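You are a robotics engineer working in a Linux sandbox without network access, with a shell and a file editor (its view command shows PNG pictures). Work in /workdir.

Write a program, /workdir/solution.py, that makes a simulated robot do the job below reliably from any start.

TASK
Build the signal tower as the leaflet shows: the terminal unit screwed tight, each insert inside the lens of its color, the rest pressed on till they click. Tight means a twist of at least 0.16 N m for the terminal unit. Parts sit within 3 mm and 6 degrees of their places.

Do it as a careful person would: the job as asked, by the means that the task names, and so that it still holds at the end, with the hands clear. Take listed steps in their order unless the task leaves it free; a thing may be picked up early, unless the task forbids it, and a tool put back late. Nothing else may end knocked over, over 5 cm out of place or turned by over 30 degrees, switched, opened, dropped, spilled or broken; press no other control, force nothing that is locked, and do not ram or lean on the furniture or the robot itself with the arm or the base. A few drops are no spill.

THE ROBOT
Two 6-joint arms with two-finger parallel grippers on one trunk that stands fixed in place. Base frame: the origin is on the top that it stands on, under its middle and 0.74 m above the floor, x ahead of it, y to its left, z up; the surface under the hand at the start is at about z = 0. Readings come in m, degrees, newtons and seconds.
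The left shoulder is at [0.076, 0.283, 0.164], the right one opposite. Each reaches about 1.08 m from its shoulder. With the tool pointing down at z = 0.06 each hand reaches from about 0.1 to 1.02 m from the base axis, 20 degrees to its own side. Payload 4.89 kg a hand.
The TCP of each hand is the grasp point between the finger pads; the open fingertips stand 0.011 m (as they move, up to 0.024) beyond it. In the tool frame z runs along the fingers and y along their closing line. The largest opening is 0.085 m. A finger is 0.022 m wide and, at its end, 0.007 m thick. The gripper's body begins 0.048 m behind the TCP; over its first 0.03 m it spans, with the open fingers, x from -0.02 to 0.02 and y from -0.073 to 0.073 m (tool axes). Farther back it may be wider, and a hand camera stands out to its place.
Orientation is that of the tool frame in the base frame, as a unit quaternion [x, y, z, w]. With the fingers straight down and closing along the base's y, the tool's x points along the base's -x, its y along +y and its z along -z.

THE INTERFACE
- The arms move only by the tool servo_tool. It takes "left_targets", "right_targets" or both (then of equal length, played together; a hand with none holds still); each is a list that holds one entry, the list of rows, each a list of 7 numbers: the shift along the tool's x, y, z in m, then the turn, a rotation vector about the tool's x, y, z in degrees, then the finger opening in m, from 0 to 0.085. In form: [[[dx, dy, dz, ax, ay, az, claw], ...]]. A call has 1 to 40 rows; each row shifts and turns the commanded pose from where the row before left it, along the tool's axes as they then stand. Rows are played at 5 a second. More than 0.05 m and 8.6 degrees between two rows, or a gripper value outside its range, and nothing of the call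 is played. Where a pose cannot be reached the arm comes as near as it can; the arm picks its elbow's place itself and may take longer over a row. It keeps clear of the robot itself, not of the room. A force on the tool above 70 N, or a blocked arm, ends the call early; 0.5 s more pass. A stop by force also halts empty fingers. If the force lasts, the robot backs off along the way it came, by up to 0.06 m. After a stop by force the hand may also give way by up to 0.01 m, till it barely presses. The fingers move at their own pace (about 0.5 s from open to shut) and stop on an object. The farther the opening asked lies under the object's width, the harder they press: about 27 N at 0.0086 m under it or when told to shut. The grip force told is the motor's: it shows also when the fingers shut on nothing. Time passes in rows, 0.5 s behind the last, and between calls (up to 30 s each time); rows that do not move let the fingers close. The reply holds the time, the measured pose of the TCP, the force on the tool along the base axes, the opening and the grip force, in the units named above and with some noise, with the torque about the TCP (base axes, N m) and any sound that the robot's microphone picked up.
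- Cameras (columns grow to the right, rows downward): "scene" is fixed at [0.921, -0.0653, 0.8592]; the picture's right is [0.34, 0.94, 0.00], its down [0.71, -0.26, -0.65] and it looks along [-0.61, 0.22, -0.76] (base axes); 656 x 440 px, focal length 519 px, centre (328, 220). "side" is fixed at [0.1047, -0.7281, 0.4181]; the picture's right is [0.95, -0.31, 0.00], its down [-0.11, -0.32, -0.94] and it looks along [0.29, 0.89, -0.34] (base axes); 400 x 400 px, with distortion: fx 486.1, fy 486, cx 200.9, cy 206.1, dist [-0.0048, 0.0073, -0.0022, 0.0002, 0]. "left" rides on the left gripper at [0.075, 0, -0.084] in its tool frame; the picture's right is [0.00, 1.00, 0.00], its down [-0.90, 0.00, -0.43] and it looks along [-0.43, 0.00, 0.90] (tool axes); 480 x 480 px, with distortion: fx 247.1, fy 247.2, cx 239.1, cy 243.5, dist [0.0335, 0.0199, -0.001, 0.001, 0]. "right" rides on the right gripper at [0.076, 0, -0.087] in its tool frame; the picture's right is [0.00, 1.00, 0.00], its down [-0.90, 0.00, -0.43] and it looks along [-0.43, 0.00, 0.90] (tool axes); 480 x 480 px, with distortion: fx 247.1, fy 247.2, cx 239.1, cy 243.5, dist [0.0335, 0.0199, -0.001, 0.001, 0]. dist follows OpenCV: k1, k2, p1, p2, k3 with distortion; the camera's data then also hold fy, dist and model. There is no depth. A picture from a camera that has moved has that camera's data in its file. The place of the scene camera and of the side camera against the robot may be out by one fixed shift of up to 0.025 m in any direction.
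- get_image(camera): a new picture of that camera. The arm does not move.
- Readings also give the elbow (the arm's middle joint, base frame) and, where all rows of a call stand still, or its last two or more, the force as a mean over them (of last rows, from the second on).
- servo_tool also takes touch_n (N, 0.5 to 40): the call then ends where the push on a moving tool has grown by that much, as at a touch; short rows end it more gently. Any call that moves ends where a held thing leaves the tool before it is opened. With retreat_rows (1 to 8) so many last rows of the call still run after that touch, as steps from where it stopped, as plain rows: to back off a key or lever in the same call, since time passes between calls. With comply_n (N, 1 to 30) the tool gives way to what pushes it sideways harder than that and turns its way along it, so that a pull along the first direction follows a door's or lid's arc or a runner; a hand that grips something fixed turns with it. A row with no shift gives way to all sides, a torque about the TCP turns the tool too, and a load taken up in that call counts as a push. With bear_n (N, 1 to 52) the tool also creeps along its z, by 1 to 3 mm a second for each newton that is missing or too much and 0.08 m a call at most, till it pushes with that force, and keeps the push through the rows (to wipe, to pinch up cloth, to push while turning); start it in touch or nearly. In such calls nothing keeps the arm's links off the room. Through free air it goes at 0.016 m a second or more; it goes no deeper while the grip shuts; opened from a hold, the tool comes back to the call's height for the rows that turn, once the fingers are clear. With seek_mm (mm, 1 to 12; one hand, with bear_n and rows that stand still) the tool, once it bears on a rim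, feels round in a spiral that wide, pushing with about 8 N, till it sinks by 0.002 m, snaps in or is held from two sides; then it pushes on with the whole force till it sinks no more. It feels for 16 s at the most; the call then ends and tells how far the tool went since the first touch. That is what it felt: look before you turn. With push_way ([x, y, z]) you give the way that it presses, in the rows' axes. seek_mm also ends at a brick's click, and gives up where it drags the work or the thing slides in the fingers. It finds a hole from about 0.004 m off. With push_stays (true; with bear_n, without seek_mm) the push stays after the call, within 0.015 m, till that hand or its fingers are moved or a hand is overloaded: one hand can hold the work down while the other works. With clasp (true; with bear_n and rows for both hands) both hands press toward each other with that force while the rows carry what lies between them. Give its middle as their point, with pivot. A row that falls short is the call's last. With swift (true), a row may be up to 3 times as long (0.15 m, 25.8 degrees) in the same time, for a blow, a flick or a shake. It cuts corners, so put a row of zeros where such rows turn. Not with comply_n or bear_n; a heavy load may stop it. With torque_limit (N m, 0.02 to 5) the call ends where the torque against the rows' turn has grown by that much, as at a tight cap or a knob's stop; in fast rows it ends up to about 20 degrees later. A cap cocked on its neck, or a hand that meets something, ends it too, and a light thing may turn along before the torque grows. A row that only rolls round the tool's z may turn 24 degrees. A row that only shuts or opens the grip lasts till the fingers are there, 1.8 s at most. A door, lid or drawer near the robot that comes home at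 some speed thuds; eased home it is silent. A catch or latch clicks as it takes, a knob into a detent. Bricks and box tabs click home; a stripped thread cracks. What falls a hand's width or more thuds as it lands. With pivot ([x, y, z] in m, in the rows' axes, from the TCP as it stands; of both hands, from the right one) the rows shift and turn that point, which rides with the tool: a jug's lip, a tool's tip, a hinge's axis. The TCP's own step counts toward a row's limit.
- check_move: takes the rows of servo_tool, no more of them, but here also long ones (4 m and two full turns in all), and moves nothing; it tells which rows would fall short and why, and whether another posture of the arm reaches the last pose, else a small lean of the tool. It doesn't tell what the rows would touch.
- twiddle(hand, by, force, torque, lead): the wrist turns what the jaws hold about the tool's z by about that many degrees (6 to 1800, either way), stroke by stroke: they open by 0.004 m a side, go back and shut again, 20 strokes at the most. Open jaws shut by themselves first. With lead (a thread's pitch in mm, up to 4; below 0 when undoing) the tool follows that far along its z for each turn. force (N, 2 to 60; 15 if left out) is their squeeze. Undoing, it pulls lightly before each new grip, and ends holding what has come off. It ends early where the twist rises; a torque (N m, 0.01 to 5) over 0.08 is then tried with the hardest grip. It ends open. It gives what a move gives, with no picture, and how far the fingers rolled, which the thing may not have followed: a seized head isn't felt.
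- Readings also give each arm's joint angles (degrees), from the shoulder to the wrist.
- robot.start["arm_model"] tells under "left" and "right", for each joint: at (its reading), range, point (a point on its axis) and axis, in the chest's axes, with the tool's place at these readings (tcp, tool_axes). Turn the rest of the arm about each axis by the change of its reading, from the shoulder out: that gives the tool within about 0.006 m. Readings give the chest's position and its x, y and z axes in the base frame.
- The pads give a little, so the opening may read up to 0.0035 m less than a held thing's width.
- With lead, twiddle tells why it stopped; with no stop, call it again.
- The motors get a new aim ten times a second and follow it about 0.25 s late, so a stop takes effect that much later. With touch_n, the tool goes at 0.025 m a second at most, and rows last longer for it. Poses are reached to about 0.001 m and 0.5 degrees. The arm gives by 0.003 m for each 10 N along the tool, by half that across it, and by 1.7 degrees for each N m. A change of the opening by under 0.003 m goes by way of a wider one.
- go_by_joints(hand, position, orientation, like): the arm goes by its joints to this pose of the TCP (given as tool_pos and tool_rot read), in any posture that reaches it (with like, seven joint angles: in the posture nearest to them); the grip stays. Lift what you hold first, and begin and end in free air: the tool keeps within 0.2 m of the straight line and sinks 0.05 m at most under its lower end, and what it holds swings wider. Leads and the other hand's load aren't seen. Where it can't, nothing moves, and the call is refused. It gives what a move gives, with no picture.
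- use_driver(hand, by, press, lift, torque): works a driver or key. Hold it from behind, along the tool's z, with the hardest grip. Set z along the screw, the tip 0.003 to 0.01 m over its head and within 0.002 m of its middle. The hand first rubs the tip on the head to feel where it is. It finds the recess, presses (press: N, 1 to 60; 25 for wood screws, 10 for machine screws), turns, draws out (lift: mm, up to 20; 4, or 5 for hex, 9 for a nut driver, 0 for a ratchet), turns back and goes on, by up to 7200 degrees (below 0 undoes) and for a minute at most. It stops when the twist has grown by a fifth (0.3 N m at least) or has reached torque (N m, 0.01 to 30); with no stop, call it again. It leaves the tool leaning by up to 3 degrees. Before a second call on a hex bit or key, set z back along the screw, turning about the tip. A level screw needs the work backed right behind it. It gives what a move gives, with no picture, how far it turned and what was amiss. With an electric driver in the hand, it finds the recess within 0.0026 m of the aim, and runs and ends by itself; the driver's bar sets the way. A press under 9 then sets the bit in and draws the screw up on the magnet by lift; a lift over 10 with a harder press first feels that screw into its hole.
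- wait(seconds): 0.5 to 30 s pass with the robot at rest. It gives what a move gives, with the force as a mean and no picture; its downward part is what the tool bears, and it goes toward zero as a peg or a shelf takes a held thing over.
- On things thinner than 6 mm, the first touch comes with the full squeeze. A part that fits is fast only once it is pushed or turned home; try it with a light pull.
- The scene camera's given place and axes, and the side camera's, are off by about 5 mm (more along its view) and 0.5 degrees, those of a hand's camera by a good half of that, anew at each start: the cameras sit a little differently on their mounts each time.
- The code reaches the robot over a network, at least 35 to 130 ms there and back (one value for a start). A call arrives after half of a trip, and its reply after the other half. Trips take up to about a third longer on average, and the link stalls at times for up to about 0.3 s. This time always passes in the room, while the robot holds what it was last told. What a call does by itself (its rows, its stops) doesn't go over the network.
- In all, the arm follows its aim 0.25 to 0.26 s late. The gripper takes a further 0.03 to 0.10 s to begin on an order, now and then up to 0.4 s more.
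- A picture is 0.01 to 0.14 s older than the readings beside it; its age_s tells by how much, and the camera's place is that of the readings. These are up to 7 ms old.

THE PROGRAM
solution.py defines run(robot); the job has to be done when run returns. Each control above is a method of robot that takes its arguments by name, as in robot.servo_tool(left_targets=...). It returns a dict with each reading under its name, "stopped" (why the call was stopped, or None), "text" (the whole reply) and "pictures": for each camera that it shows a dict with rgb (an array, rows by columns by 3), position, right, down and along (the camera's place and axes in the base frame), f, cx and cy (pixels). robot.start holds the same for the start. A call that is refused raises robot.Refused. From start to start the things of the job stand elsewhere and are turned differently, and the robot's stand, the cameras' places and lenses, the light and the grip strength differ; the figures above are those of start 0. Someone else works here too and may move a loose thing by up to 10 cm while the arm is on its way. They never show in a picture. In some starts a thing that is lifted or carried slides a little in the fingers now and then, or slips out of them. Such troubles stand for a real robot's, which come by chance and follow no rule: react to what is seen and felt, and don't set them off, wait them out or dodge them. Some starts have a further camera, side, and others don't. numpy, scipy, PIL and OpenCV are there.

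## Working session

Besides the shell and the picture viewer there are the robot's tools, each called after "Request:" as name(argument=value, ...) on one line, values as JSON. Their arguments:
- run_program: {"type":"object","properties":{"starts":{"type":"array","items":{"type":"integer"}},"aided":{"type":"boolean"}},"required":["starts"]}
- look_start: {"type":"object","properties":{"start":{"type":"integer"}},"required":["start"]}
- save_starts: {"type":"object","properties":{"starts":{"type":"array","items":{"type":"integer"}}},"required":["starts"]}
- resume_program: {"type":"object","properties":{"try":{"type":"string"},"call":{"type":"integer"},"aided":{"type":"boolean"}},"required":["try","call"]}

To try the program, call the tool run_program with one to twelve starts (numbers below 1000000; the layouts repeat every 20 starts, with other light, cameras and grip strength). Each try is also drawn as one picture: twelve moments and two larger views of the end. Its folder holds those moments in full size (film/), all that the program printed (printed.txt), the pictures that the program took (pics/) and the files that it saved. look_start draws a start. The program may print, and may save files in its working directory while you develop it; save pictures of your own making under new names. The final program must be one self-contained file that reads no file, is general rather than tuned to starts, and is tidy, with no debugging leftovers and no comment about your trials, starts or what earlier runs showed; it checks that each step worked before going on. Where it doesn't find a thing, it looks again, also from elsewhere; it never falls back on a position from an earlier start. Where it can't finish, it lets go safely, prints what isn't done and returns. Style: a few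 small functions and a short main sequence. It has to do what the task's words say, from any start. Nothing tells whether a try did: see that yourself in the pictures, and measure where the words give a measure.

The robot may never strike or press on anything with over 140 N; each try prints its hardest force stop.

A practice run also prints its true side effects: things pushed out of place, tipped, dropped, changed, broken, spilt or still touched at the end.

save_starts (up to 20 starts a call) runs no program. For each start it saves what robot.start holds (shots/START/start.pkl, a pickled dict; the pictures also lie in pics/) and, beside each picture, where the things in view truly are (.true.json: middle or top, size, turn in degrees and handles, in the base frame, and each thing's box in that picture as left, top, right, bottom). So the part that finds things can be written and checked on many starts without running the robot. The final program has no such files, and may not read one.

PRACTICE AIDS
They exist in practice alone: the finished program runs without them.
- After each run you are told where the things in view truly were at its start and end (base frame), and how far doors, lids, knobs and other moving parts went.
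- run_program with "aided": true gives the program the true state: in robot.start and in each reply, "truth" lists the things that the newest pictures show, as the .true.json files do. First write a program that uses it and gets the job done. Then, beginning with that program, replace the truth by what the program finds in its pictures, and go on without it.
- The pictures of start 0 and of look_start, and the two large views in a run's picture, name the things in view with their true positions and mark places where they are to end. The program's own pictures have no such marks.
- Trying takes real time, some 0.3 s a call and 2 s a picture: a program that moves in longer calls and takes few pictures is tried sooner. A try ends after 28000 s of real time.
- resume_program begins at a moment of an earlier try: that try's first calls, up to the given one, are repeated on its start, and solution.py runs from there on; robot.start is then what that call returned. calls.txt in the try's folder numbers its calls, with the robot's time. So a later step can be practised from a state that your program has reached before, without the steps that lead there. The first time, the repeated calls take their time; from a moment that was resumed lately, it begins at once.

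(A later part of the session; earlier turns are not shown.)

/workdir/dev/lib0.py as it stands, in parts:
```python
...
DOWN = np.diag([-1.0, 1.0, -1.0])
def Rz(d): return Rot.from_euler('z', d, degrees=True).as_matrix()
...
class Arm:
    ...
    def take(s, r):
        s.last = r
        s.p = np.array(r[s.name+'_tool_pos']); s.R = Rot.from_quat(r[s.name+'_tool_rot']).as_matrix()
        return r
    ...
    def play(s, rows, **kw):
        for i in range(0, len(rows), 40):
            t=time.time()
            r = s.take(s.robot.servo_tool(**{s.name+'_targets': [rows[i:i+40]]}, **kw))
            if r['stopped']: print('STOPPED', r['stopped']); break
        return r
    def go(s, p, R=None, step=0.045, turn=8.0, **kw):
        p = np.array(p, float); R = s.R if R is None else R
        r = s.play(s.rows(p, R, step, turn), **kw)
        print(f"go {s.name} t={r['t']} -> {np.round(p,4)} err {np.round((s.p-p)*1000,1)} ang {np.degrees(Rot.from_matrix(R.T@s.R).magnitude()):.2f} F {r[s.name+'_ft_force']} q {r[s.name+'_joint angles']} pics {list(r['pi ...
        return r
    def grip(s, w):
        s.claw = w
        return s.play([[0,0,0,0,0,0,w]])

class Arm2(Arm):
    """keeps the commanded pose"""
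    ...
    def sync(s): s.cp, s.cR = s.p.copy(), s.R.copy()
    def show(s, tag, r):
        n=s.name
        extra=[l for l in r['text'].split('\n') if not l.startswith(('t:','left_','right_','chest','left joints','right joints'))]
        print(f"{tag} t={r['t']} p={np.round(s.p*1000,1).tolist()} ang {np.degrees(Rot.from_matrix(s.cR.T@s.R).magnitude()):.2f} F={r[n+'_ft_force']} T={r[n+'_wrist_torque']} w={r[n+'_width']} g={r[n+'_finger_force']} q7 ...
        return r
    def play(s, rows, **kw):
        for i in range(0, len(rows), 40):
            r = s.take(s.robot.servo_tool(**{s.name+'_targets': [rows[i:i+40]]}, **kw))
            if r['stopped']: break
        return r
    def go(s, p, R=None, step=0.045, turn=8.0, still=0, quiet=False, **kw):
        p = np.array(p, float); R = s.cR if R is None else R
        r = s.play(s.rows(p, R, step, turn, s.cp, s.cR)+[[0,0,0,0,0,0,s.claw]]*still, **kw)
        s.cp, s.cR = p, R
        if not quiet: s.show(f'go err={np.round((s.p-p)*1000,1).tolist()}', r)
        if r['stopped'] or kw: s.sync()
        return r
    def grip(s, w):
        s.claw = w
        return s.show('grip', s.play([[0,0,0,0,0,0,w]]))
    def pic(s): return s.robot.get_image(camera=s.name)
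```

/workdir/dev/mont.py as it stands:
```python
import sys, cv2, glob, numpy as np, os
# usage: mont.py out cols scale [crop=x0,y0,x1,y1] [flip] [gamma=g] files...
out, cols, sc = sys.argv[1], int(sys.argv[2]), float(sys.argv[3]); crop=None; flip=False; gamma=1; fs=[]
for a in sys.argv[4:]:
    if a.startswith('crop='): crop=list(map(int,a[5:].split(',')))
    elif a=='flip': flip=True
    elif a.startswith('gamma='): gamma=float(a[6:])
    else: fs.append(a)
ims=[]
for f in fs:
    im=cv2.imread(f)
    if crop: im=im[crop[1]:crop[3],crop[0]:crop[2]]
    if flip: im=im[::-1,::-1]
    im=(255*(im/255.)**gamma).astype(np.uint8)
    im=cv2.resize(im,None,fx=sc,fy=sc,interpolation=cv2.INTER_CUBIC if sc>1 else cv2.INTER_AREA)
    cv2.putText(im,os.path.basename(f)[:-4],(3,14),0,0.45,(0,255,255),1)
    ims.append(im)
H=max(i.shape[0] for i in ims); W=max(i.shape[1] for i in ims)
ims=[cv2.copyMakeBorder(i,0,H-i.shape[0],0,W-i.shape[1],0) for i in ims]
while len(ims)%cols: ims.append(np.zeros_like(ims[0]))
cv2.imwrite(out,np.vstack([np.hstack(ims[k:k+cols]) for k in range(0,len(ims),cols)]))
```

View /workdir/tmp/a.png

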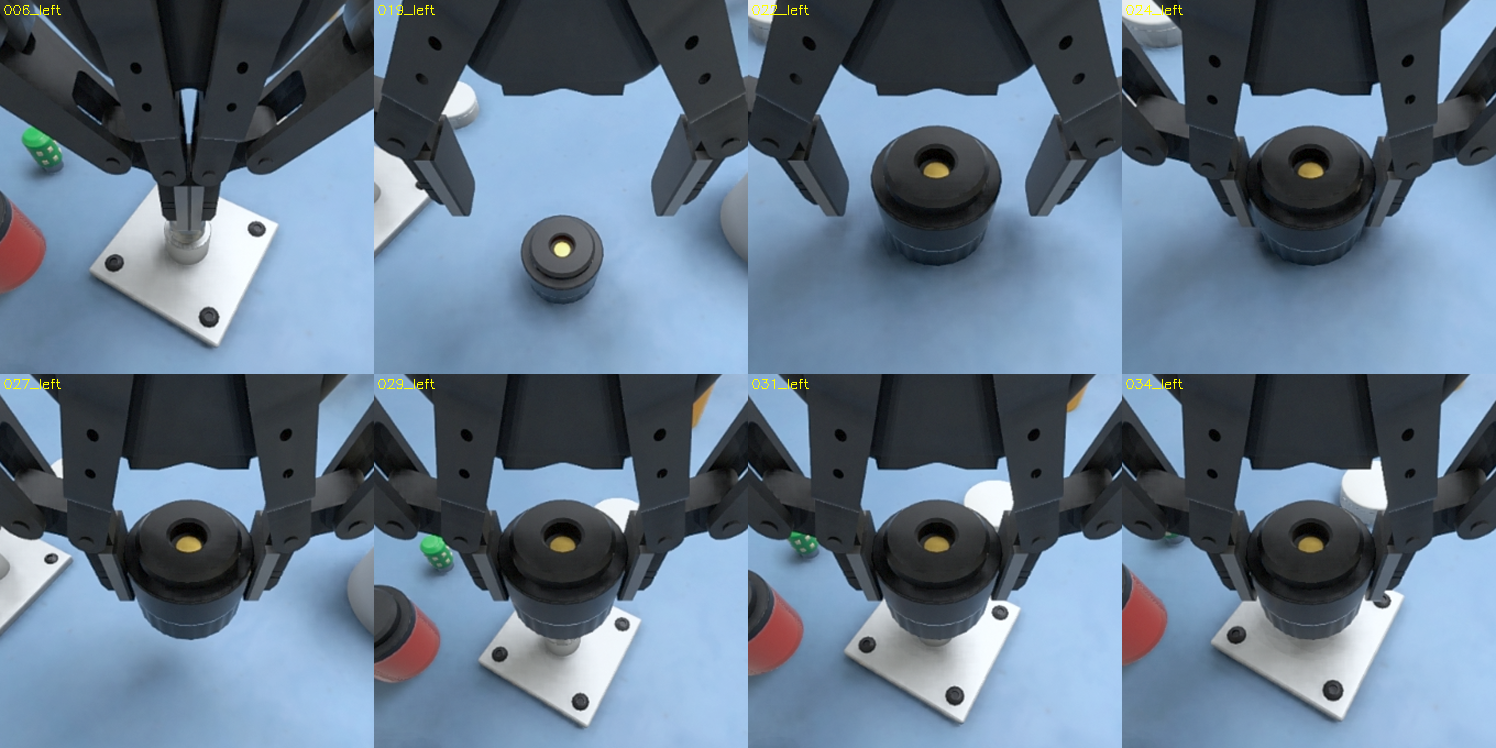

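```bash
cd /workdir && python3 - <<'EOF'
s=open('dev/lib0.py').read()
s=s.replace("        if r['stopped'] or kw: s.sync()\n","        if r['stopped'] or kw:\n            d=p-p0; d/=max(np.linalg.norm(d),1e-9); s.cp=p0+d*((s.p-p0)@d)\n")
s=s.replace("        p = np.array(p, float); R = s.cR if R is None else R\n","        p = np.array(p, float); R = s.cR if R is None else R; p0=s.cp\n")
s=s.replace("r['stopped'] or '', extra or '')","(r['stopped'] or '')[:60], [e for e in extra if e!=r['stopped']] or '')")
open('dev/lib0.py','w').write(s)
EOF
cat dev/lib0.py > solution.py; cat >> solution.py <<'EOF'

def run(robot):
    L = Arm2(robot, 'left'); L.claw=0
    for i in range(8):
        r=L.take(robot.twiddle(hand='left', by=360, force=15, torque=0.25, lead=2.0))
        L.show('tw',r); print([ (t['centre'],t['yaw'],t['tilt'],t['foot_top_z']) for t in L.pic()['truth'] if t['name'].startswith('term')])
        if i==0: print(r['text'], r.keys())
        if r['stopped']: break
EOF
```

```text
(no output)
```

Request:
resume_program(try="runs/005_start0", call=29, aided=true)

```text
start 0: the program ran to its end; ended at 124 s after 6 calls; force stops 0; side effects: none; picture: runs/006_start0/film.png
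truly, at the start (base frame, m): led insert middle [0.435, 0.139, 0.016], turned 86.0 degrees; led insert middle [0.392, 0.283, 0.016], turned -23.0 degrees; led insert middle [0.345, 0.268, 0.016], turned -13.0 degrees; terminal unit middle [0.137, 0.122, 0.022], turned -35.0 degrees; lens module middle [0.434, -0.265, 0.026], turned -169.0 degrees; lens module middle [0.338, -0.165, 0.026], turned 75.0 degrees; lens module middle [0.412, 0.212, 0.026], turned 38.0 degrees; buzzer middle [0.265, 0.322, 0.019], turned -108.0 degrees; top cap middle [0.323, 0.027, 0.01], turned -7.0 degrees; leaflet middle [0.569, 0.498, 0.133], turned -78.0 degrees; lamp stand middle [0.38, 0.44, 0.006], turned -90.0 degrees
truly, at the end (base frame, m): led insert middle [0.435, 0.139, 0.016], turned 86.0 degrees; led insert middle [0.392, 0.283, 0.016], turned -23.0 degrees; led insert middle [0.345, 0.268, 0.016], turned -13.0 degrees; terminal unit middle [0.31, 0.15, 0.052], turned -32.0 degrees; lens module middle [0.434, -0.265, 0.026], turned -169.0 degrees; lens module middle [0.338, -0.165, 0.026], turned 75.0 degrees; lens module middle [0.412, 0.212, 0.026], turned 38.0 degrees; buzzer middle [0.265, 0.322, 0.019], turned -108.0 degrees; top cap middle [0.323, 0.027, 0.01], turned -7.0 degrees; lamp stand middle [0.38, 0.44, 0.006], turned -90.0 degrees; leaflet middle [0.569, 0.498, 0.133], turned -78.0 degrees
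tw t=60.5 p=[309.9, 149.7, 62.6] ang 0.73 F=[-0.7, -0.6, 0.2] T=[0.01, -0.01, 0.01] w=0.0674 g=0.1 q7=-33.5  ['fingers rolled: 360.0', 'strokes: 4']
[([0.31, 0.15, 0.056], -36.0, 0, [0.034, 0.077])]
t: 60.5
left_tool_pos: [0.3099, 0.1497, 0.0626]
left_tool_rot: [0.499, 0.867, 0.005, 0.005]
left_ft_force: [-0.7, -0.6, 0.2]
left_mean force: [-0.22, -0.18, 0.21]
left_wrist_torque: [0.01, -0.01, 0.01]
left_width: 0.0674
left_finger_force: 0.1
left_joint angles: [26.3, -3.8, 0.0, 140.3, 137.0, 90.5, -33.5]
left_elbow: [0.0322, 0.4277, 0.5895]
right_tool_pos: [0.4499, -0.45, 0.3506]
right_tool_rot: [0.001, 1.0, 0.001, 0.001]
right_ft_force: [-0.3, -0.2, -0.2]
right_mean force: [-0.08, 0.06, 0.16]
right_wrist_torque: [0.02, 0.01, 0.0]
right_width: 0.0853
right_finger_force: 0.1
right_joint angles: [-24.5, -17.0, 0.0, 103.8, 86.8, 89.9, -24.5]
right_elbow: [-0.0506, -0.3623, 0.5714]
chest position: [0.0, 0.0, 0.164]
chest axes: [[1.0, 0.0, 0.0], [0.0, 1.0, 0.0], [0.0, 0.0, 1.0]]
fingers rolled: 360.0
strokes: 4 dict_keys(['stopped', 'text', 't', 'left_tool_pos', 'left_tool_rot', 'left_ft_force', 'left_mean force', 'left_wrist_torque', 'left_width', 'left_finger_force', 'left_joint angles', 'left_elbow', 'right_tool_pos', 'right_tool_rot', 'right_ft_force', 'right_mean force', 'right_wrist_torque', 'right_width', 'right_finger_force', 'right_joint angles', 'right_elbow', 'chest position', 'chest axes', 'fingers rolled', 'strokes', 'truth', 'pictures'])
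tw t=88.6 p=[310.0, 149.6, 61.1] ang 0.78 F=[0.9, 0.4, 0.6] T=[-0.02, 0.0, 0.02] w=0.0681 g=0.0 q7=-33.8  ['fingers rolled: 360.0', 'strokes: 4']
[([0.31, 0.15, 0.054], -36.0, 0, [0.032, 0.075])]
tw t=124.1 p=[310.0, 149.8, 60.0] ang 4.74 F=[-0.1, 0.8, -0.3] T=[-0.02, 0.02, -0.02] w=0.0681 g=0.0 q7=-29.3 the twist at the wrist rose to the torque asked for ['fingers rolled: 322.0', 'strokes: 5', 'stopped: the twist at the wrist rose to the torque asked for']
[([0.31, 0.15, 0.052], -32.0, 0, [0.03, 0.073])]
```

```bash
cd /workdir; cat runs/006_start0/calls.txt | tail -3; cat dev/lib0.py > solution.py; cat >> solution.py <<'EOF'

def run(robot):
    L = Arm2(robot, 'left'); L.claw=0
    L.grip(0.0)
    def tr(): return [ (t['centre'],t['yaw'],t['tilt'],t['foot_top_z']) for t in L.pic()['truth'] if t['name'].startswith('term')]
    for i in range(22):
        r=L.play([[0,0,0,0,0,1.0 if i<4 else 3.0,0]]+[[0]*7]*2)
        L.show('turn',r)
        if i%4==3: print(tr())
EOF
```

```text
33 88.7 s get_image
34 124.1 s twiddle
35 124.2 s get_image
```

Request:
resume_program(try="runs/006_start0", call=35, aided=true)

```text
start 0: the program ran to its end; ended at 153 s after 28 calls; force stops 0; side effects: st unit is still touched; picture: runs/007_start0/film.png
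truly, at the start (base frame, m): led insert middle [0.435, 0.139, 0.016], turned 86.0 degrees; led insert middle [0.392, 0.283, 0.016], turned -23.0 degrees; led insert middle [0.345, 0.268, 0.016], turned -13.0 degrees; terminal unit middle [0.137, 0.122, 0.022], turned -35.0 degrees; lens module middle [0.434, -0.265, 0.026], turned -169.0 degrees; lens module middle [0.338, -0.165, 0.026], turned 75.0 degrees; lens module middle [0.412, 0.212, 0.026], turned 38.0 degrees; buzzer middle [0.265, 0.322, 0.019], turned -108.0 degrees; top cap middle [0.323, 0.027, 0.01], turned -7.0 degrees; leaflet middle [0.569, 0.498, 0.133], turned -78.0 degrees; lamp stand middle [0.38, 0.44, 0.006], turned -90.0 degrees
truly, at the end (base frame, m): led insert middle [0.435, 0.139, 0.016], turned 86.0 degrees; led insert middle [0.392, 0.283, 0.016], turned -23.0 degrees; led insert middle [0.345, 0.268, 0.016], turned -13.0 degrees; terminal unit middle [0.31, 0.15, 0.052], turned -35.0 degrees; lens module middle [0.434, -0.265, 0.026], turned -169.0 degrees; lens module middle [0.338, -0.165, 0.026], turned 75.0 degrees; lens module middle [0.412, 0.212, 0.026], turned 38.0 degrees; buzzer middle [0.265, 0.322, 0.019], turned -108.0 degrees; top cap middle [0.323, 0.027, 0.01], turned -7.0 degrees; lamp stand middle [0.38, 0.44, 0.006], turned -90.0 degrees; leaflet middle [0.569, 0.498, 0.133], turned -78.0 degrees
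p=[309.9, 149.7, 62.3] ang 2.62 F=[-0.3, -1.2, 0.3] T=[0.03, -0.04, 0.26] w=0.0537 g=27.1 q7=-31.1  
turn t=129.9 p=[309.9, 149.7, 62.3] ang 3.29 F=[-0.6, -0.3, -0.1] T=[0.0, 0.0, 0.28] w=0.0537 g=26.6 q7=-31.8  
[([0.31, 0.15, 0.052], -35.0, 0, [0.03, 0.073])]
turn t=131.2 p=[309.6, 150.7, 62.2] ang 5.80 F=[-2.3, 3.2, 1.0] T=[-0.04, 0.03, 0.67] w=0.0537 g=27.0 q7=-34.5  
turn t=132.4 p=[309.8, 149.9, 62.4] ang 9.14 F=[-0.3, -0.6, 0.5] T=[-0.02, 0.07, 0.45] w=0.0538 g=27.1 q7=-37.8  
turn t=133.6 p=[309.7, 150.3, 62.4] ang 12.22 F=[-0.4, 1.1, -0.2] T=[0.03, -0.04, 0.46] w=0.0538 g=26.4 q7=-40.9  
turn t=134.8 p=[309.7, 150.1, 62.4] ang 15.28 F=[0.7, -0.4, -0.5] T=[0.0, -0.02, 0.34] w=0.0537 g=26.5 q7=-44.0  
[([0.31, 0.15, 0.052], -35.0, 0, [0.03, 0.073])]
turn t=136.2 p=[309.6, 151.1, 62.3] ang 17.99 F=[-1.6, 3.1, 0.7] T=[-0.03, 0.09, 0.52] w=0.0537 g=26.2 q7=-46.6  
turn t=137.4 p=[309.7, 151.1, 62.2] ang 21.01 F=[-2.2, 1.8, 1.1] T=[-0.03, 0.06, 0.52] w=0.0537 g=26.0 q7=-49.6  
turn t=138.6 p=[309.9, 149.9, 62.2] ang 23.94 F=[-1.2, -1.6, 0.6] T=[-0.1, 0.01, 0.74] w=0.0541 g=26.1 q7=-52.5  
turn t=139.8 p=[309.9, 150.1, 62.2] ang 26.46 F=[-0.6, -0.5, 0.6] T=[-0.05, 0.02, 0.73] w=0.0541 g=25.4 q7=-55.3  
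[([0.31, 0.15, 0.052], -35.0, 0, [0.03, 0.073])]
turn t=141.2 p=[309.8, 150.2, 62.1] ang 29.55 F=[0.2, 0.3, 0.0] T=[-0.08, 0.16, 0.83] w=0.0535 g=25.7 q7=-58.3  
turn t=142.4 p=[310.0, 151.3, 62.3] ang 32.96 F=[1.1, 2.9, 0.3] T=[0.01, 0.09, 0.65] w=0.0535 g=26.4 q7=-61.5  
turn t=143.6 p=[309.9, 150.4, 62.1] ang 35.79 F=[-2.7, 1.6, 0.5] T=[0.02, 0.19, 0.52] w=0.0535 g=26.5 q7=-64.3  
turn t=144.8 p=[309.9, 150.4, 62.1] ang 38.87 F=[-0.6, -0.6, -0.7] T=[0.0, 0.03, 0.58] w=0.0541 g=27.0 q7=-67.4  
[([0.31, 0.15, 0.052], -35.0, 0, [0.03, 0.073])]
turn t=146.1 p=[310.0, 150.9, 62.1] ang 42.12 F=[1.1, 3.1, -0.1] T=[0.02, 0.05, 0.55] w=0.0541 g=26.3 q7=-70.7  
turn t=147.3 p=[310.1, 151.0, 62.1] ang 45.04 F=[1.8, 5.0, 0.3] T=[0.03, 0.0, 0.53] w=0.0535 g=26.7 q7=-73.8  
turn t=148.5 p=[310.1, 150.5, 62.1] ang 48.14 F=[1.7, 3.4, 0.2] T=[-0.02, 0.02, 0.5] w=0.0538 g=26.2 q7=-76.9  
turn t=149.8 p=[310.1, 150.2, 62.2] ang 51.07 F=[-0.1, 0.8, 0.8] T=[-0.03, 0.07, 0.45] w=0.0535 g=26.3 q7=-79.9  
[([0.31, 0.15, 0.052], -35.0, 0, [0.03, 0.073])]
turn t=151.3 p=[310.2, 150.4, 62.2] ang 54.60 F=[-0.2, -0.8, 0.5] T=[0.01, 0.12, 0.38] w=0.0535 g=24.9 q7=-83.2  
turn t=152.5 p=[310.0, 149.8, 62.2] ang 56.89 F=[1.7, 0.6, -0.9] T=[0.02, 0.08, 0.63] w=0.0534 g=24.9 q7=-85.5
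```

```bash
cd /workdir; cut -c1-250 runs/007_start0/printed.txt | head -12
```

```text
grip t=125.0 p=[309.9, 149.7, 62.4] ang 0.11 F=[0.3, 0.2, 0.2] T=[-0.04, -0.02, 0.01] w=0.0537 g=26.2 q7=-28.5  
turn t=126.2 p=[309.9, 149.7, 62.4] ang 0.54 F=[0.2, 0.4, 0.7] T=[0.01, 0.03, 0.3] w=0.0537 g=26.7 q7=-29.0  
turn t=127.5 p=[309.9, 149.7, 62.4] ang 1.44 F=[0.0, -0.9, 0.0] T=[0.03, -0.02, 0.28] w=0.0537 g=26.7 q7=-30.0  
turn t=128.7 p=[309.9, 149.7, 62.3] ang 2.62 F=[-0.3, -1.2, 0.3] T=[0.03, -0.04, 0.26] w=0.0537 g=27.1 q7=-31.1  
turn t=129.9 p=[309.9, 149.7, 62.3] ang 3.29 F=[-0.6, -0.3, -0.1] T=[0.0, 0.0, 0.28] w=0.0537 g=26.6 q7=-31.8  
[([0.31, 0.15, 0.052], -35.0, 0, [0.03, 0.073])]
turn t=131.2 p=[309.6, 150.7, 62.2] ang 5.80 F=[-2.3, 3.2, 1.0] T=[-0.04, 0.03, 0.67] w=0.0537 g=27.0 q7=-34.5  
turn t=132.4 p=[309.8, 149.9, 62.4] ang 9.14 F=[-0.3, -0.6, 0.5] T=[-0.02, 0.07, 0.45] w=0.0538 g=27.1 q7=-37.8  
turn t=133.6 p=[309.7, 150.3, 62.4] ang 12.22 F=[-0.4, 1.1, -0.2] T=[0.03, -0.04, 0.46] w=0.0538 g=26.4 q7=-40.9  
turn t=134.8 p=[309.7, 150.1, 62.4] ang 15.28 F=[0.7, -0.4, -0.5] T=[0.0, -0.02, 0.34] w=0.0537 g=26.5 q7=-44.0  
[([0.31, 0.15, 0.052], -35.0, 0, [0.03, 0.073])]
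turn t=136.2 p=[309.6, 151.1, 62.3] ang 17.99 F=[-1.6, 3.1, 0.7] T=[-0.03, 0.09, 0.52] w=0.0537 g=26.2 q7=-46.6  
```

```bash
cd /workdir; cat dev/lib0.py > solution.py; cat >> solution.py <<'EOF'

def run(robot):
    L = Arm2(robot, 'left'); Rr = Arm2(robot,'right'); L.claw=0.085
    X,Y=0.3097,0.1502
    def tr(): print([ (t['name'][:4],t['centre'],t['tilt'],t['foot_top_z']) for t in L.pic()['truth'] if np.hypot(t['centre'][0]-L.p[0],t['centre'][1]-L.p[1])<0.03])
    Rr.go([0.25,-0.8,0.35], Rz(-60)@DOWN,quiet=True)
    R=Rz(-60)@DOWN
    L.go([X,Y,0.15],R,quiet=True)
    L.claw=0.05
    L.go([0.435,0.139,0.10],R,quiet=True); L.go([0.435,0.139,0.035],R,step=0.02,still=2); tr()
    L.grip(0.0); tr()
    L.go([0.435,0.139,0.13],R,quiet=True); L.go([X,Y,0.13],R,quiet=True); L.go([X,Y,0.112],R,still=2); tr()
    L.go([X,Y,0.09],R,step=0.002,touch_n=3); tr()
    for i in range(4):
        L.go(L.cp-[0,0,0.0015],R,still=2)
    tr()
    L.go(L.cp+[0,0,0.005],R,still=2)
    L.grip(0.05); L.go([X,Y,0.16],R,quiet=True); tr()
    L.claw=0.085
    L.go([0.434,-0.265,0.16],R,quiet=True); L.go([0.434,-0.265,0.036],R,step=0.02,still=2); tr()
    L.grip(0.0); tr()
    L.go([0.434,-0.265,0.16],R,quiet=True); L.go([X,Y,0.16],R,quiet=True); L.go([X,Y,0.14],R,still=2); tr()
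    L.go([X,Y,0.09],R,step=0.003,touch_n=3); tr()
    for i in range(12):
        r=L.go(L.cp-[0,0,0.0015],R,still=2)
        if r['left_ft_force'][2]>45: break
    tr()
EOF
```

```text
(no output)
```

Request:
resume_program(try="runs/006_start0", call=35, aided=true)

```text
start 0: the program ran to its end; ended at 177 s after 46 calls; force stops 0; side effects: st lens green is still touched; picture: runs/008_start0/film.png
truly, at the start (base frame, m): led insert middle [0.435, 0.139, 0.016], turned 86.0 degrees; led insert middle [0.392, 0.283, 0.016], turned -23.0 degrees; led insert middle [0.345, 0.268, 0.016], turned -13.0 degrees; terminal unit middle [0.137, 0.122, 0.022], turned -35.0 degrees; lens module middle [0.434, -0.265, 0.026], turned -169.0 degrees; lens module middle [0.338, -0.165, 0.026], turned 75.0 degrees; lens module middle [0.412, 0.212, 0.026], turned 38.0 degrees; buzzer middle [0.265, 0.322, 0.019], turned -108.0 degrees; top cap middle [0.323, 0.027, 0.01], turned -7.0 degrees; leaflet middle [0.569, 0.498, 0.133], turned -78.0 degrees; lamp stand middle [0.38, 0.44, 0.006], turned -90.0 degrees
truly, at the end (base frame, m): led insert middle [0.31, 0.15, 0.082], turned 86.0 degrees; led insert middle [0.392, 0.283, 0.016], turned -23.0 degrees; led insert middle [0.345, 0.268, 0.016], turned -13.0 degrees; terminal unit middle [0.31, 0.15, 0.052], turned -32.0 degrees; lens module middle [0.31, 0.15, 0.092], turned -169.0 degrees; lens module middle [0.338, -0.165, 0.026], turned 75.0 degrees; lens module middle [0.412, 0.212, 0.026], turned 38.0 degrees; buzzer middle [0.265, 0.322, 0.019], turned -108.0 degrees; top cap middle [0.323, 0.027, 0.01], turned -7.0 degrees; lamp stand middle [0.38, 0.44, 0.006], turned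 -90.0 degrees; leaflet middle [0.569, 0.498, 0.133], turned -78.0 degrees
.2, -1.0, -1.1] T=[0.0, 0.0, -0.02] w=0.0541 g=26.5 q7=-8.4  
[('lens', [0.434, -0.265, 0.026], 0, [0.0, 0.051])]
go err=[1.1, -0.2, 0.6] t=158.7 p=[310.8, 150.0, 140.6] ang 0.00 F=[0.9, 0.1, -1.3] T=[-0.02, -0.03, -0.04] w=0.0541 g=27.0 q7=-34.2  
[('led ', [0.31, 0.15, 0.082], 0, [0.066, 0.097]), ('term', [0.31, 0.15, 0.052], 0, [0.03, 0.073]), ('lens', [0.311, 0.15, 0.131], 0, [0.105, 0.157])]
go err=[0.5, -0.3, 17.4] t=162.2 p=[310.2, 149.9, 107.4] ang 0.00 F=[0.5, 0.3, -0.8] T=[0.0, 0.01, -0.03] w=0.0541 g=26.6 q7=-34.1 stopped in row 14 (left hand): the force on the tool changed 
[('led ', [0.31, 0.15, 0.082], 0, [0.066, 0.097]), ('term', [0.31, 0.15, 0.052], 0, [0.03, 0.073]), ('lens', [0.31, 0.15, 0.098], 0, [0.072, 0.123])]
go err=[0.7, -0.2, 1.1] t=163.5 p=[310.4, 150.0, 107.0] ang 0.11 F=[-0.8, -0.7, 3.1] T=[0.02, -0.01, 0.02] w=0.0541 g=27.1 q7=-34.1  
go err=[0.4, -0.4, 1.8] t=164.7 p=[310.1, 149.8, 106.2] ang 0.11 F=[-0.5, 0.8, 4.8] T=[0.03, 0.04, 0.01] w=0.0541 g=26.7 q7=-34.1  
go err=[0.5, -0.3, 2.2] t=165.9 p=[310.2, 149.9, 105.1] ang 0.11 F=[-2.3, 0.6, 7.3] T=[0.03, 0.07, 0.01] w=0.0541 g=26.8 q7=-34.1  
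go err=[0.6, -0.2, 3.0] t=167.1 p=[310.3, 150.0, 104.4] ang 0.11 F=[-1.8, 1.0, 9.1] T=[0.07, 0.12, 0.0] w=0.0541 g=27.0 q7=-34.1  
go err=[0.6, -0.2, 4.1] t=168.3 p=[310.3, 150.0, 104.0] ang 0.11 F=[-2.7, 1.7, 10.9] T=[0.07, 0.14, 0.0] w=0.0541 g=26.8 q7=-34.1  
go err=[0.6, -0.3, 3.2] t=169.6 p=[310.3, 149.9, 101.6] ang 0.11 F=[-2.4, 0.2, 10.4] T=[0.03, 0.05, 0.05] w=0.0541 g=26.9 q7=-34.1  ['heard: snap']
go err=[0.5, -0.3, 4.6] t=170.8 p=[310.2, 149.9, 101.5] ang 0.11 F=[-3.7, 0.8, 14.1] T=[0.07, -0.02, -0.02] w=0.0541 g=26.9 q7=-34.1  
go err=[0.5, -0.4, 6.0] t=172.0 p=[310.2, 149.8, 101.4] ang 0.11 F=[-5.8, 2.7, 16.9] T=[0.02, 0.03, 0.0] w=0.0541 g=26.4 q7=-34.2  
go err=[0.6, -0.4, 7.4] t=173.2 p=[310.3, 149.8, 101.3] ang 0.10 F=[-3.8, 2.4, 19.5] T=[0.05, 0.09, -0.03] w=0.0541 g=26.7 q7=-34.2  
go err=[0.8, -0.8, 6.4] t=174.4 p=[310.5, 149.4, 98.8] ang 0.16 F=[-4.4, 1.6, 16.5] T=[0.02, 0.11, -0.11] w=0.0541 g=26.8 q7=-34.3  
go err=[1.0, -1.3, 6.0] t=175.6 p=[310.7, 148.9, 96.9] ang 0.16 F=[-4.9, 1.4, 16.5] T=[0.0, 0.1, -0.1] w=0.0541 g=26.6 q7=-34.3  
go err=[1.1, -1.2, 7.5] t=176.8 p=[310.8, 149.0, 96.9] ang 0.20 F=[-6.6, -0.9, 19.5] T=[0.03, 0.12, -0.09] w=0.0541 g=26.5 q7=-34.3  
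[('led ', [0.31, 0.15, 0.082], 0, [0.066, 0.097]), ('term', [0.31, 0.15, 0.052], 0, [0.03, 0.073]), ('lens', [0.31, 0.15, 0.092], 0, [0.066, 0.117])]
```

```bash
cd /workdir; cut -c1-330 runs/008_start0/printed.txt;  python3 dev/mont.py tmp/a.png 4 1.1 crop=70,130,410,470 flip gamma=0.7 $(ls runs/008_start0/pics/*left.png | tail -n 11)
```

```text
go err=[-0.5, -0.5, 0.5] t=130.2 p=[434.5, 138.5, 35.5] ang 0.11 F=[-1.0, 0.2, 0.2] T=[-0.04, 0.0, 0.03] w=0.0502 g=0.0 q7=-39.6  
[('led ', [0.435, 0.139, 0.016], 0, [0.0, 0.031])]
grip t=131.4 p=[434.4, 138.5, 35.7] ang 0.11 F=[0.0, -0.2, 0.5] T=[0.0, 0.01, -0.04] w=0.0187 g=26.9 q7=-39.6  
[('led ', [0.434, 0.139, 0.016], 1, [0.0, 0.031])]
go err=[-0.6, -0.6, 0.3] t=135.3 p=[309.1, 149.6, 112.3] ang 0.11 F=[0.6, 0.5, -0.2] T=[0.02, -0.01, -0.02] w=0.0187 g=27.3 q7=-33.9  
[('led ', [0.309, 0.15, 0.092], 1, [0.077, 0.108]), ('term', [0.31, 0.15, 0.052], 0, [0.03, 0.073])]
go err=[0.2, -0.1, 12.0] t=137.5 p=[309.9, 150.1, 102.0] ang 0.11 F=[0.3, 0.8, 1.1] T=[0.03, 0.01, -0.02] w=0.0187 g=25.9 q7=-34.1 stopped in row 8 (left hand): the force on the tool changed  
[('led ', [0.31, 0.15, 0.082], 1, [0.066, 0.097]), ('term', [0.31, 0.15, 0.052], 0, [0.03, 0.073])]
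go err=[0.3, -0.2, 1.4] t=138.9 p=[310.0, 150.0, 101.9] ang 0.11 F=[-1.1, 0.1, 2.9] T=[-0.01, 0.0, 0.0] w=0.0187 g=26.8 q7=-34.1  
go err=[0.5, -0.3, 2.8] t=140.1 p=[310.2, 149.9, 101.8] ang 0.11 F=[-1.1, 0.8, 8.6] T=[0.05, 0.01, 0.0] w=0.0187 g=27.2 q7=-34.1  
go err=[0.7, -0.4, 4.3] t=141.3 p=[310.4, 149.8, 101.8] ang 0.11 F=[-2.9, 1.1, 11.2] T=[0.04, 0.04, 0.0] w=0.0187 g=26.9 q7=-34.1  
go err=[0.7, -0.5, 5.7] t=142.5 p=[310.4, 149.7, 101.7] ang 0.26 F=[-1.3, 0.5, 15.8] T=[0.01, 0.01, 0.0] w=0.0187 g=26.7 q7=-34.0  
[('led ', [0.31, 0.15, 0.081], 0, [0.066, 0.097]), ('term', [0.31, 0.15, 0.052], 0, [0.03, 0.073])]
go err=[0.2, -0.3, 0.9] t=143.8 p=[309.9, 149.9, 101.9] ang 0.26 F=[0.5, -1.3, 2.8] T=[-0.01, -0.03, 0.01] w=0.0187 g=26.8 q7=-34.0  
grip t=144.8 p=[309.7, 150.1, 100.8] ang 0.26 F=[-0.4, -0.1, -0.6] T=[0.01, 0.04, 0.0] w=0.0507 g=0.0 q7=-34.0  
[('led ', [0.31, 0.15, 0.082], 0, [0.066, 0.097]), ('term', [0.31, 0.15, 0.052], 0, [0.03, 0.073])]
go err=[0.0, -0.2, -0.8] t=151.0 p=[434.0, -265.2, 35.2] ang 0.16 F=[-0.2, -0.8, -0.1] T=[0.01, 0.01, 0.01] w=0.085 g=0.1 q7=-8.5  
[('lens', [0.434, -0.265, 0.026], 0, [0.0, 0.051])]
grip t=152.8 p=[434.1, -265.1, 35.3] ang 0.26 F=[0.2, -1.0, -1.1] T=[0.0, 0.0, -0.02] w=0.0541 g=26.5 q7=-8.4  
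[('lens', [0.434, -0.265, 0.026], 0, [0.0, 0.051])]
go err=[1.1, -0.2, 0.6] t=158.7 p=[310.8, 150.0, 140.6] ang 0.00 F=[0.9, 0.1, -1.3] T=[-0.02, -0.03, -0.04] w=0.0541 g=27.0 q7=-34.2  
[('led ', [0.31, 0.15, 0.082], 0, [0.066, 0.097]), ('term', [0.31, 0.15, 0.052], 0, [0.03, 0.073]), ('lens', [0.311, 0.15, 0.131], 0, [0.105, 0.157])]
go err=[0.5, -0.3, 17.4] t=162.2 p=[310.2, 149.9, 107.4] ang 0.00 F=[0.5, 0.3, -0.8] T=[0.0, 0.01, -0.03] w=0.0541 g=26.6 q7=-34.1 stopped in row 14 (left hand): the force on the tool changed 
[('led ', [0.31, 0.15, 0.082], 0, [0.066, 0.097]), ('term', [0.31, 0.15, 0.052], 0, [0.03, 0.073]), ('lens', [0.31, 0.15, 0.098], 0, [0.072, 0.123])]
go err=[0.7, -0.2, 1.1] t=163.5 p=[310.4, 150.0, 107.0] ang 0.11 F=[-0.8, -0.7, 3.1] T=[0.02, -0.01, 0.02] w=0.0541 g=27.1 q7=-34.1  
go err=[0.4, -0.4, 1.8] t=164.7 p=[310.1, 149.8, 106.2] ang 0.11 F=[-0.5, 0.8, 4.8] T=[0.03, 0.04, 0.01] w=0.0541 g=26.7 q7=-34.1  
go err=[0.5, -0.3, 2.2] t=165.9 p=[310.2, 149.9, 105.1] ang 0.11 F=[-2.3, 0.6, 7.3] T=[0.03, 0.07, 0.01] w=0.0541 g=26.8 q7=-34.1  
go err=[0.6, -0.2, 3.0] t=167.1 p=[310.3, 150.0, 104.4] ang 0.11 F=[-1.8, 1.0, 9.1] T=[0.07, 0.12, 0.0] w=0.0541 g=27.0 q7=-34.1  
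go err=[0.6, -0.2, 4.1] t=168.3 p=[310.3, 150.0, 104.0] ang 0.11 F=[-2.7, 1.7, 10.9] T=[0.07, 0.14, 0.0] w=0.0541 g=26.8 q7=-34.1  
go err=[0.6, -0.3, 3.2] t=169.6 p=[310.3, 149.9, 101.6] ang 0.11 F=[-2.4, 0.2, 10.4] T=[0.03, 0.05, 0.05] w=0.0541 g=26.9 q7=-34.1  ['heard: snap']
go err=[0.5, -0.3, 4.6] t=170.8 p=[310.2, 149.9, 101.5] ang 0.11 F=[-3.7, 0.8, 14.1] T=[0.07, -0.02, -0.02] w=0.0541 g=26.9 q7=-34.1  
go err=[0.5, -0.4, 6.0] t=172.0 p=[310.2, 149.8, 101.4] ang 0.11 F=[-5.8, 2.7, 16.9] T=[0.02, 0.03, 0.0] w=0.0541 g=26.4 q7=-34.2  
go err=[0.6, -0.4, 7.4] t=173.2 p=[310.3, 149.8, 101.3] ang 0.10 F=[-3.8, 2.4, 19.5] T=[0.05, 0.09, -0.03] w=0.0541 g=26.7 q7=-34.2  
go err=[0.8, -0.8, 6.4] t=174.4 p=[310.5, 149.4, 98.8] ang 0.16 F=[-4.4, 1.6, 16.5] T=[0.02, 0.11, -0.11] w=0.0541 g=26.8 q7=-34.3  
go err=[1.0, -1.3, 6.0] t=175.6 p=[310.7, 148.9, 96.9] ang 0.16 F=[-4.9, 1.4, 16.5] T=[0.0, 0.1, -0.1] w=0.0541 g=26.6 q7=-34.3  
go err=[1.1, -1.2, 7.5] t=176.8 p=[310.8, 149.0, 96.9] ang 0.20 F=[-6.6, -0.9, 19.5] T=[0.03, 0.12, -0.09] w=0.0541 g=26.5 q7=-34.3  
[('led ', [0.31, 0.15, 0.082], 0, [0.066, 0.097]), ('term', [0.31, 0.15, 0.052], 0, [0.03, 0.073]), ('lens', [0.31, 0.15, 0.092], 0, [0.066, 0.117])]
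```

View /workdir/tmp/a.png

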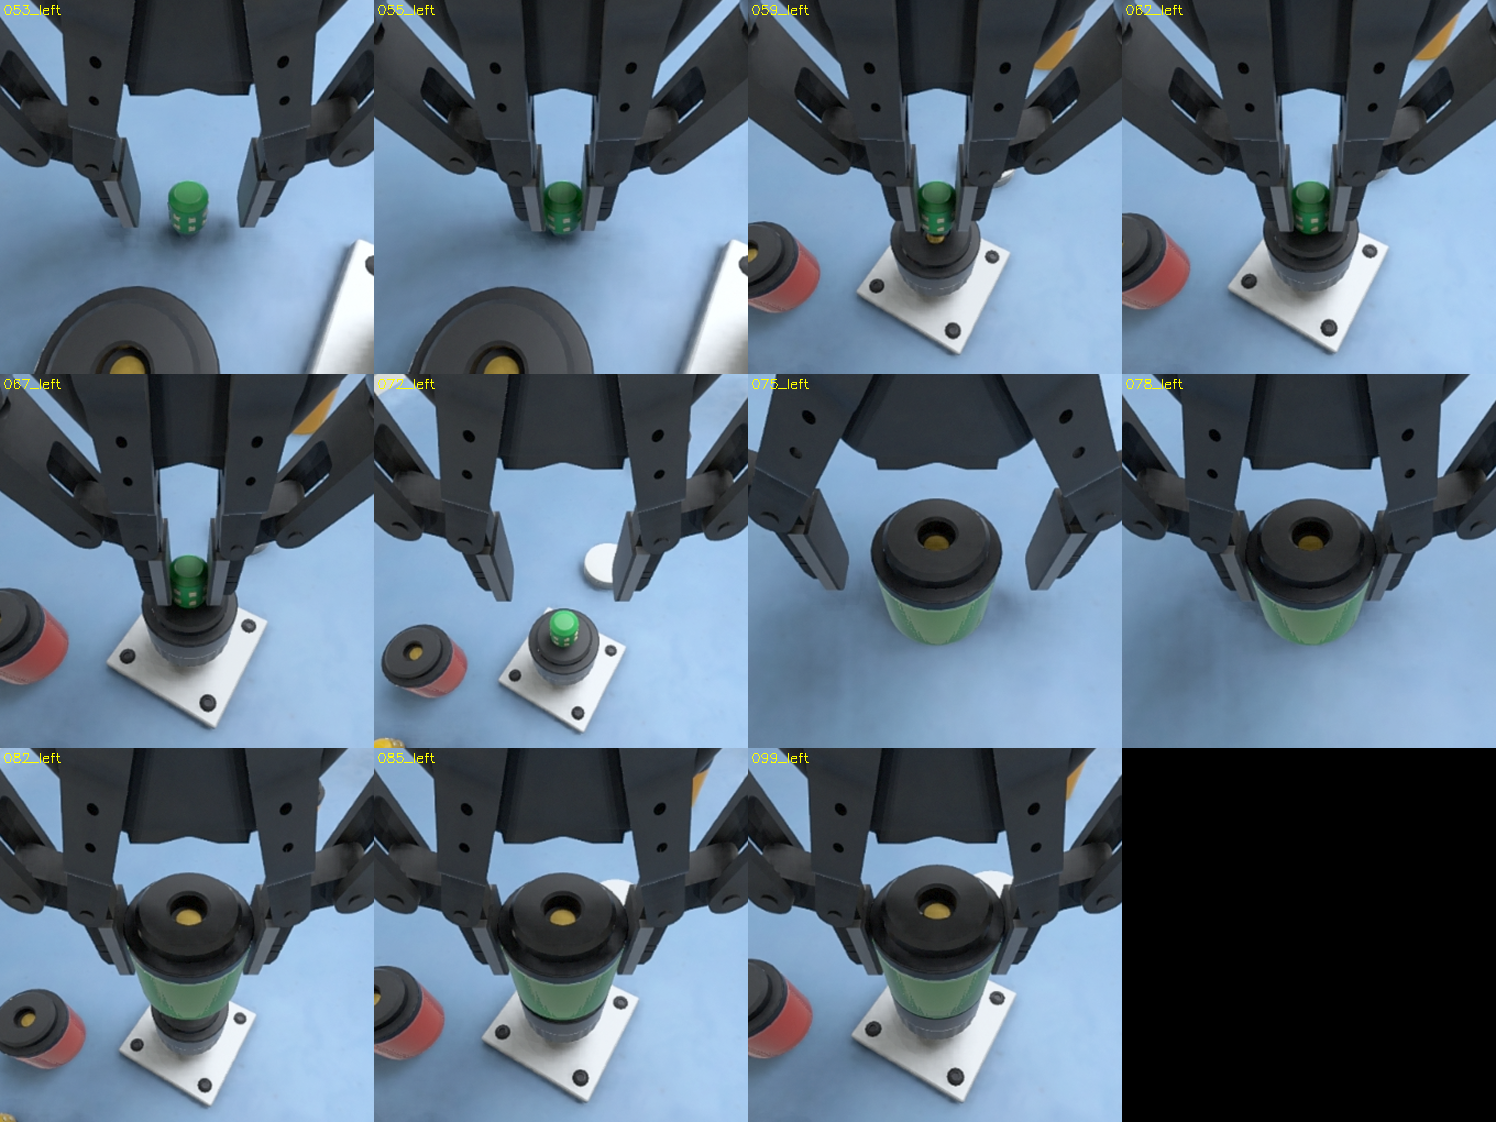

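```bash
cd /workdir; tail -1 runs/008_start0/calls.txt; cat dev/lib0.py > solution.py; cat >> solution.py <<'EOF'

def run(robot):
    L = Arm2(robot, 'left'); Rr = Arm2(robot,'right'); L.claw=0.0
    X,Y=0.3099,0.1501
    def tr(): print([ (t['name'][:4],t['centre'],t['tilt'],t['foot_top_z']) for t in L.pic()['truth'] if np.hypot(t['centre'][0]-L.p[0],t['centre'][1]-L.p[1])<0.03][-2:])
    R=Rz(-60)@DOWN
    L.go(L.p+[0,0,0.002],R,quiet=True); L.grip(0.085)
    L.go([X,Y,0.2],R,quiet=True)
    def fetch(x,y,z,w,H):
        L.claw=w
        L.go([x,y,H],R,quiet=True); L.go([x,y,0.1],R,quiet=True); L.go([x,y,z],R,step=0.02,still=2,quiet=True); L.grip(0.0); L.go([x,y,H],R,quiet=True); L.go([X,Y,H],R,quiet=True)
    def probe(zs, offs, f=4):
        for dx,dy in offs:
            d=R@np.array([dx,dy,0])/1000
            L.go(np.array([X,Y,zs+0.012])+d,R,still=1,quiet=True)
            print('off',dx,dy,'home',zs, end=' ')
            L.go(np.array([X,Y,zs-0.004])+d,R,step=0.002,touch_n=f)
            L.go(L.cp+[0,0,0.01],R,quiet=True)
    def press(z):
        L.go([X,Y,z+0.012],R,still=1,quiet=True)
        L.go([X,Y,z-0.012],R,step=0.002,touch_n=17); tr()
    def leave(w,H):
        L.grip(w); L.go([X,Y,H],R,quiet=True)
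    fetch(0.392,0.283,0.035,0.045,0.2); probe(0.110+0.035,[(1,0),(2,0),(3,0),(0,1.5),(0,2.5),(0,0)]); L.go([X,Y,0.14],R,step=0.002,touch_n=3); tr(); leave(0.045,0.22)
    fetch(0.338,-0.165,0.036,0.085,0.22); probe(0.110+0.036,[(1,0),(2,0),(3,0),(0,4),(0,0)],7); press(0.146); leave(0.085,0.26)
    fetch(0.345,0.268,0.035,0.045,0.26); L.go([X,Y,0.2],R,still=1,quiet=True); L.go([X,Y,0.18],R,step=0.002,touch_n=3); tr(); leave(0.045,0.28)
    fetch(0.412,0.212,0.036,0.085,0.28); press(0.19); leave(0.085,0.28)
    fetch(0.265,0.322,0.027,0.085,0.28); press(0.198+0.027); leave(0.085,0.30)
    fetch(0.323,0.027,0.024,0.085,0.30); L.pic(); press(0.228+0.024); leave(0.085,0.35); tr()
EOF
```

```text
81 176.9 s get_image
```

Request:
resume_program(try="runs/008_start0", call=81, aided=true)

```text
start 0: the program ran to its end; ended at 322 s after 103 calls; force stops 0; side effects: none; picture: runs/009_start0/film.png
truly, at the start (base frame, m): led insert middle [0.435, 0.139, 0.016], turned 86.0 degrees; led insert middle [0.392, 0.283, 0.016], turned -23.0 degrees; led insert middle [0.345, 0.268, 0.016], turned -13.0 degrees; terminal unit middle [0.137, 0.122, 0.022], turned -35.0 degrees; lens module middle [0.434, -0.265, 0.026], turned -169.0 degrees; lens module middle [0.338, -0.165, 0.026], turned 75.0 degrees; lens module middle [0.412, 0.212, 0.026], turned 38.0 degrees; buzzer middle [0.265, 0.322, 0.019], turned -108.0 degrees; top cap middle [0.323, 0.027, 0.01], turned -7.0 degrees; leaflet middle [0.569, 0.498, 0.133], turned -78.0 degrees; lamp stand middle [0.38, 0.44, 0.006], turned -90.0 degrees
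truly, at the end (base frame, m): led insert middle [0.311, 0.15, 0.082], turned 86.0 degrees; led insert middle [0.31, 0.15, 0.126], turned -25.0 degrees; terminal unit middle [0.31, 0.15, 0.052], turned -32.0 degrees; lens module middle [0.31, 0.15, 0.092], turned -169.0 degrees; lens module middle [0.31, 0.15, 0.136], turned 74.0 degrees; lens module middle [0.31, 0.15, 0.18], turned 39.0 degrees; buzzer middle [0.31, 0.15, 0.217], turned -108.0 degrees; top cap middle [0.323, 0.027, 0.01], turned -7.0 degrees
.8] ang 0.63 F=[0.3, 0.0, -0.3] T=[0.04, -0.01, -0.04] w=0.085 g=0.0 q7=-33.8  
grip t=262.2 p=[344.1, 268.5, 35.1] ang 0.44 F=[0.0, 0.9, 0.2] T=[0.01, -0.03, 0.01] w=0.019 g=27.3 q7=-56.2  
go err=[-0.1, 0.8, 9.1] t=268.6 p=[309.8, 150.9, 189.1] ang 0.44 F=[0.2, 0.0, 0.6] T=[-0.04, 0.03, 0.01] w=0.019 g=26.5 q7=-34.1 stopped in row 8 (left hand): the force on the tool changed  
[('lens', [0.31, 0.15, 0.092], 0, [0.066, 0.117]), ('lens', [0.31, 0.15, 0.136], 0, [0.11, 0.161])]
grip t=269.8 p=[309.8, 150.9, 189.0] ang 0.44 F=[-0.9, -0.9, 0.0] T=[-0.04, 0.0, -0.01] w=0.045 g=0.0 q7=-34.1  
grip t=278.2 p=[410.4, 214.6, 35.3] ang 0.44 F=[0.4, 0.3, -0.3] T=[0.01, -0.01, 0.0] w=0.0532 g=26.3 q7=-48.6  
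go err=[-0.6, 1.3, 11.5] t=285.6 p=[309.3, 151.4, 189.5] ang 0.39 F=[-0.6, 0.0, 0.6] T=[-0.02, -0.03, -0.03] w=0.0532 g=26.7 q7=-34.3 stopped in row 12 (left hand): the force on the tool changed ['heard: snap']
[('lens', [0.31, 0.149, 0.136], 1, [0.11, 0.162]), ('lens', [0.311, 0.149, 0.18], 1, [0.154, 0.206])]
grip t=286.9 p=[308.8, 150.4, 189.5] ang 0.39 F=[0.4, -0.3, 0.1] T=[-0.02, -0.03, 0.0] w=0.0853 g=0.1 q7=-34.1  
grip t=295.2 p=[264.4, 323.6, 52.5] ang 0.19 F=[-1.0, 0.5, 3.7] T=[0.02, -0.06, 0.03] w=0.0419 g=26.9 q7=-70.8  
go err=[0.1, 1.0, 37.8] t=303.9 p=[310.0, 151.1, 250.8] ang 0.28 F=[-0.6, 0.2, 1.5] T=[-0.01, 0.04, 0.01] w=0.0419 g=26.5 q7=-34.1 stopped in row 11 (left hand): the force on the tool changed ['heard: snap']
[('lens', [0.311, 0.149, 0.18], 0, [0.154, 0.206]), ('buzz', [0.311, 0.149, 0.217], 0, [0.198, 0.236])]
grip t=305.2 p=[310.0, 151.0, 250.8] ang 0.28 F=[-0.1, -0.6, 0.4] T=[0.01, -0.04, 0.05] w=0.0854 g=0.0 q7=-34.1  
grip t=312.7 p=[328.6, 29.1, 67.2] ang 0.85 F=[0.0, 0.0, -0.2] T=[0.01, 0.01, 0.01] w=0.0002 g=19.0 q7=-20.6  ['hardest press of base, trunk or arm so far: 53 N', 'stops so far: 1']
go err=[2.9, 4.2, 19.2] t=318.9 p=[312.8, 154.3, 259.2] ang 0.85 F=[0.3, 0.5, 1.8] T=[-0.01, 0.03, 0.03] w=0.0002 g=19.3 q7=-34.9 stopped in row 8 (left hand): the force on the tool changed  ['hardest press of base, trunk or arm so far: 53 N', 'stops so far: 1']
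[('lens', [0.31, 0.15, 0.18], 0, [0.154, 0.205]), ('buzz', [0.31, 0.15, 0.217], 0, [0.198, 0.235])]
grip t=320.5 p=[312.9, 154.4, 259.3] ang 0.85 F=[-0.7, 0.2, 0.9] T=[0.04, 0.01, 0.03] w=0.0852 g=0.1 q7=-34.9  ['hardest press of base, trunk or arm so far: 53 N', 'stops so far: 1']
[('lens', [0.31, 0.15, 0.18], 0, [0.154, 0.205]), ('buzz', [0.31, 0.15, 0.217], 0, [0.198, 0.235])]
```

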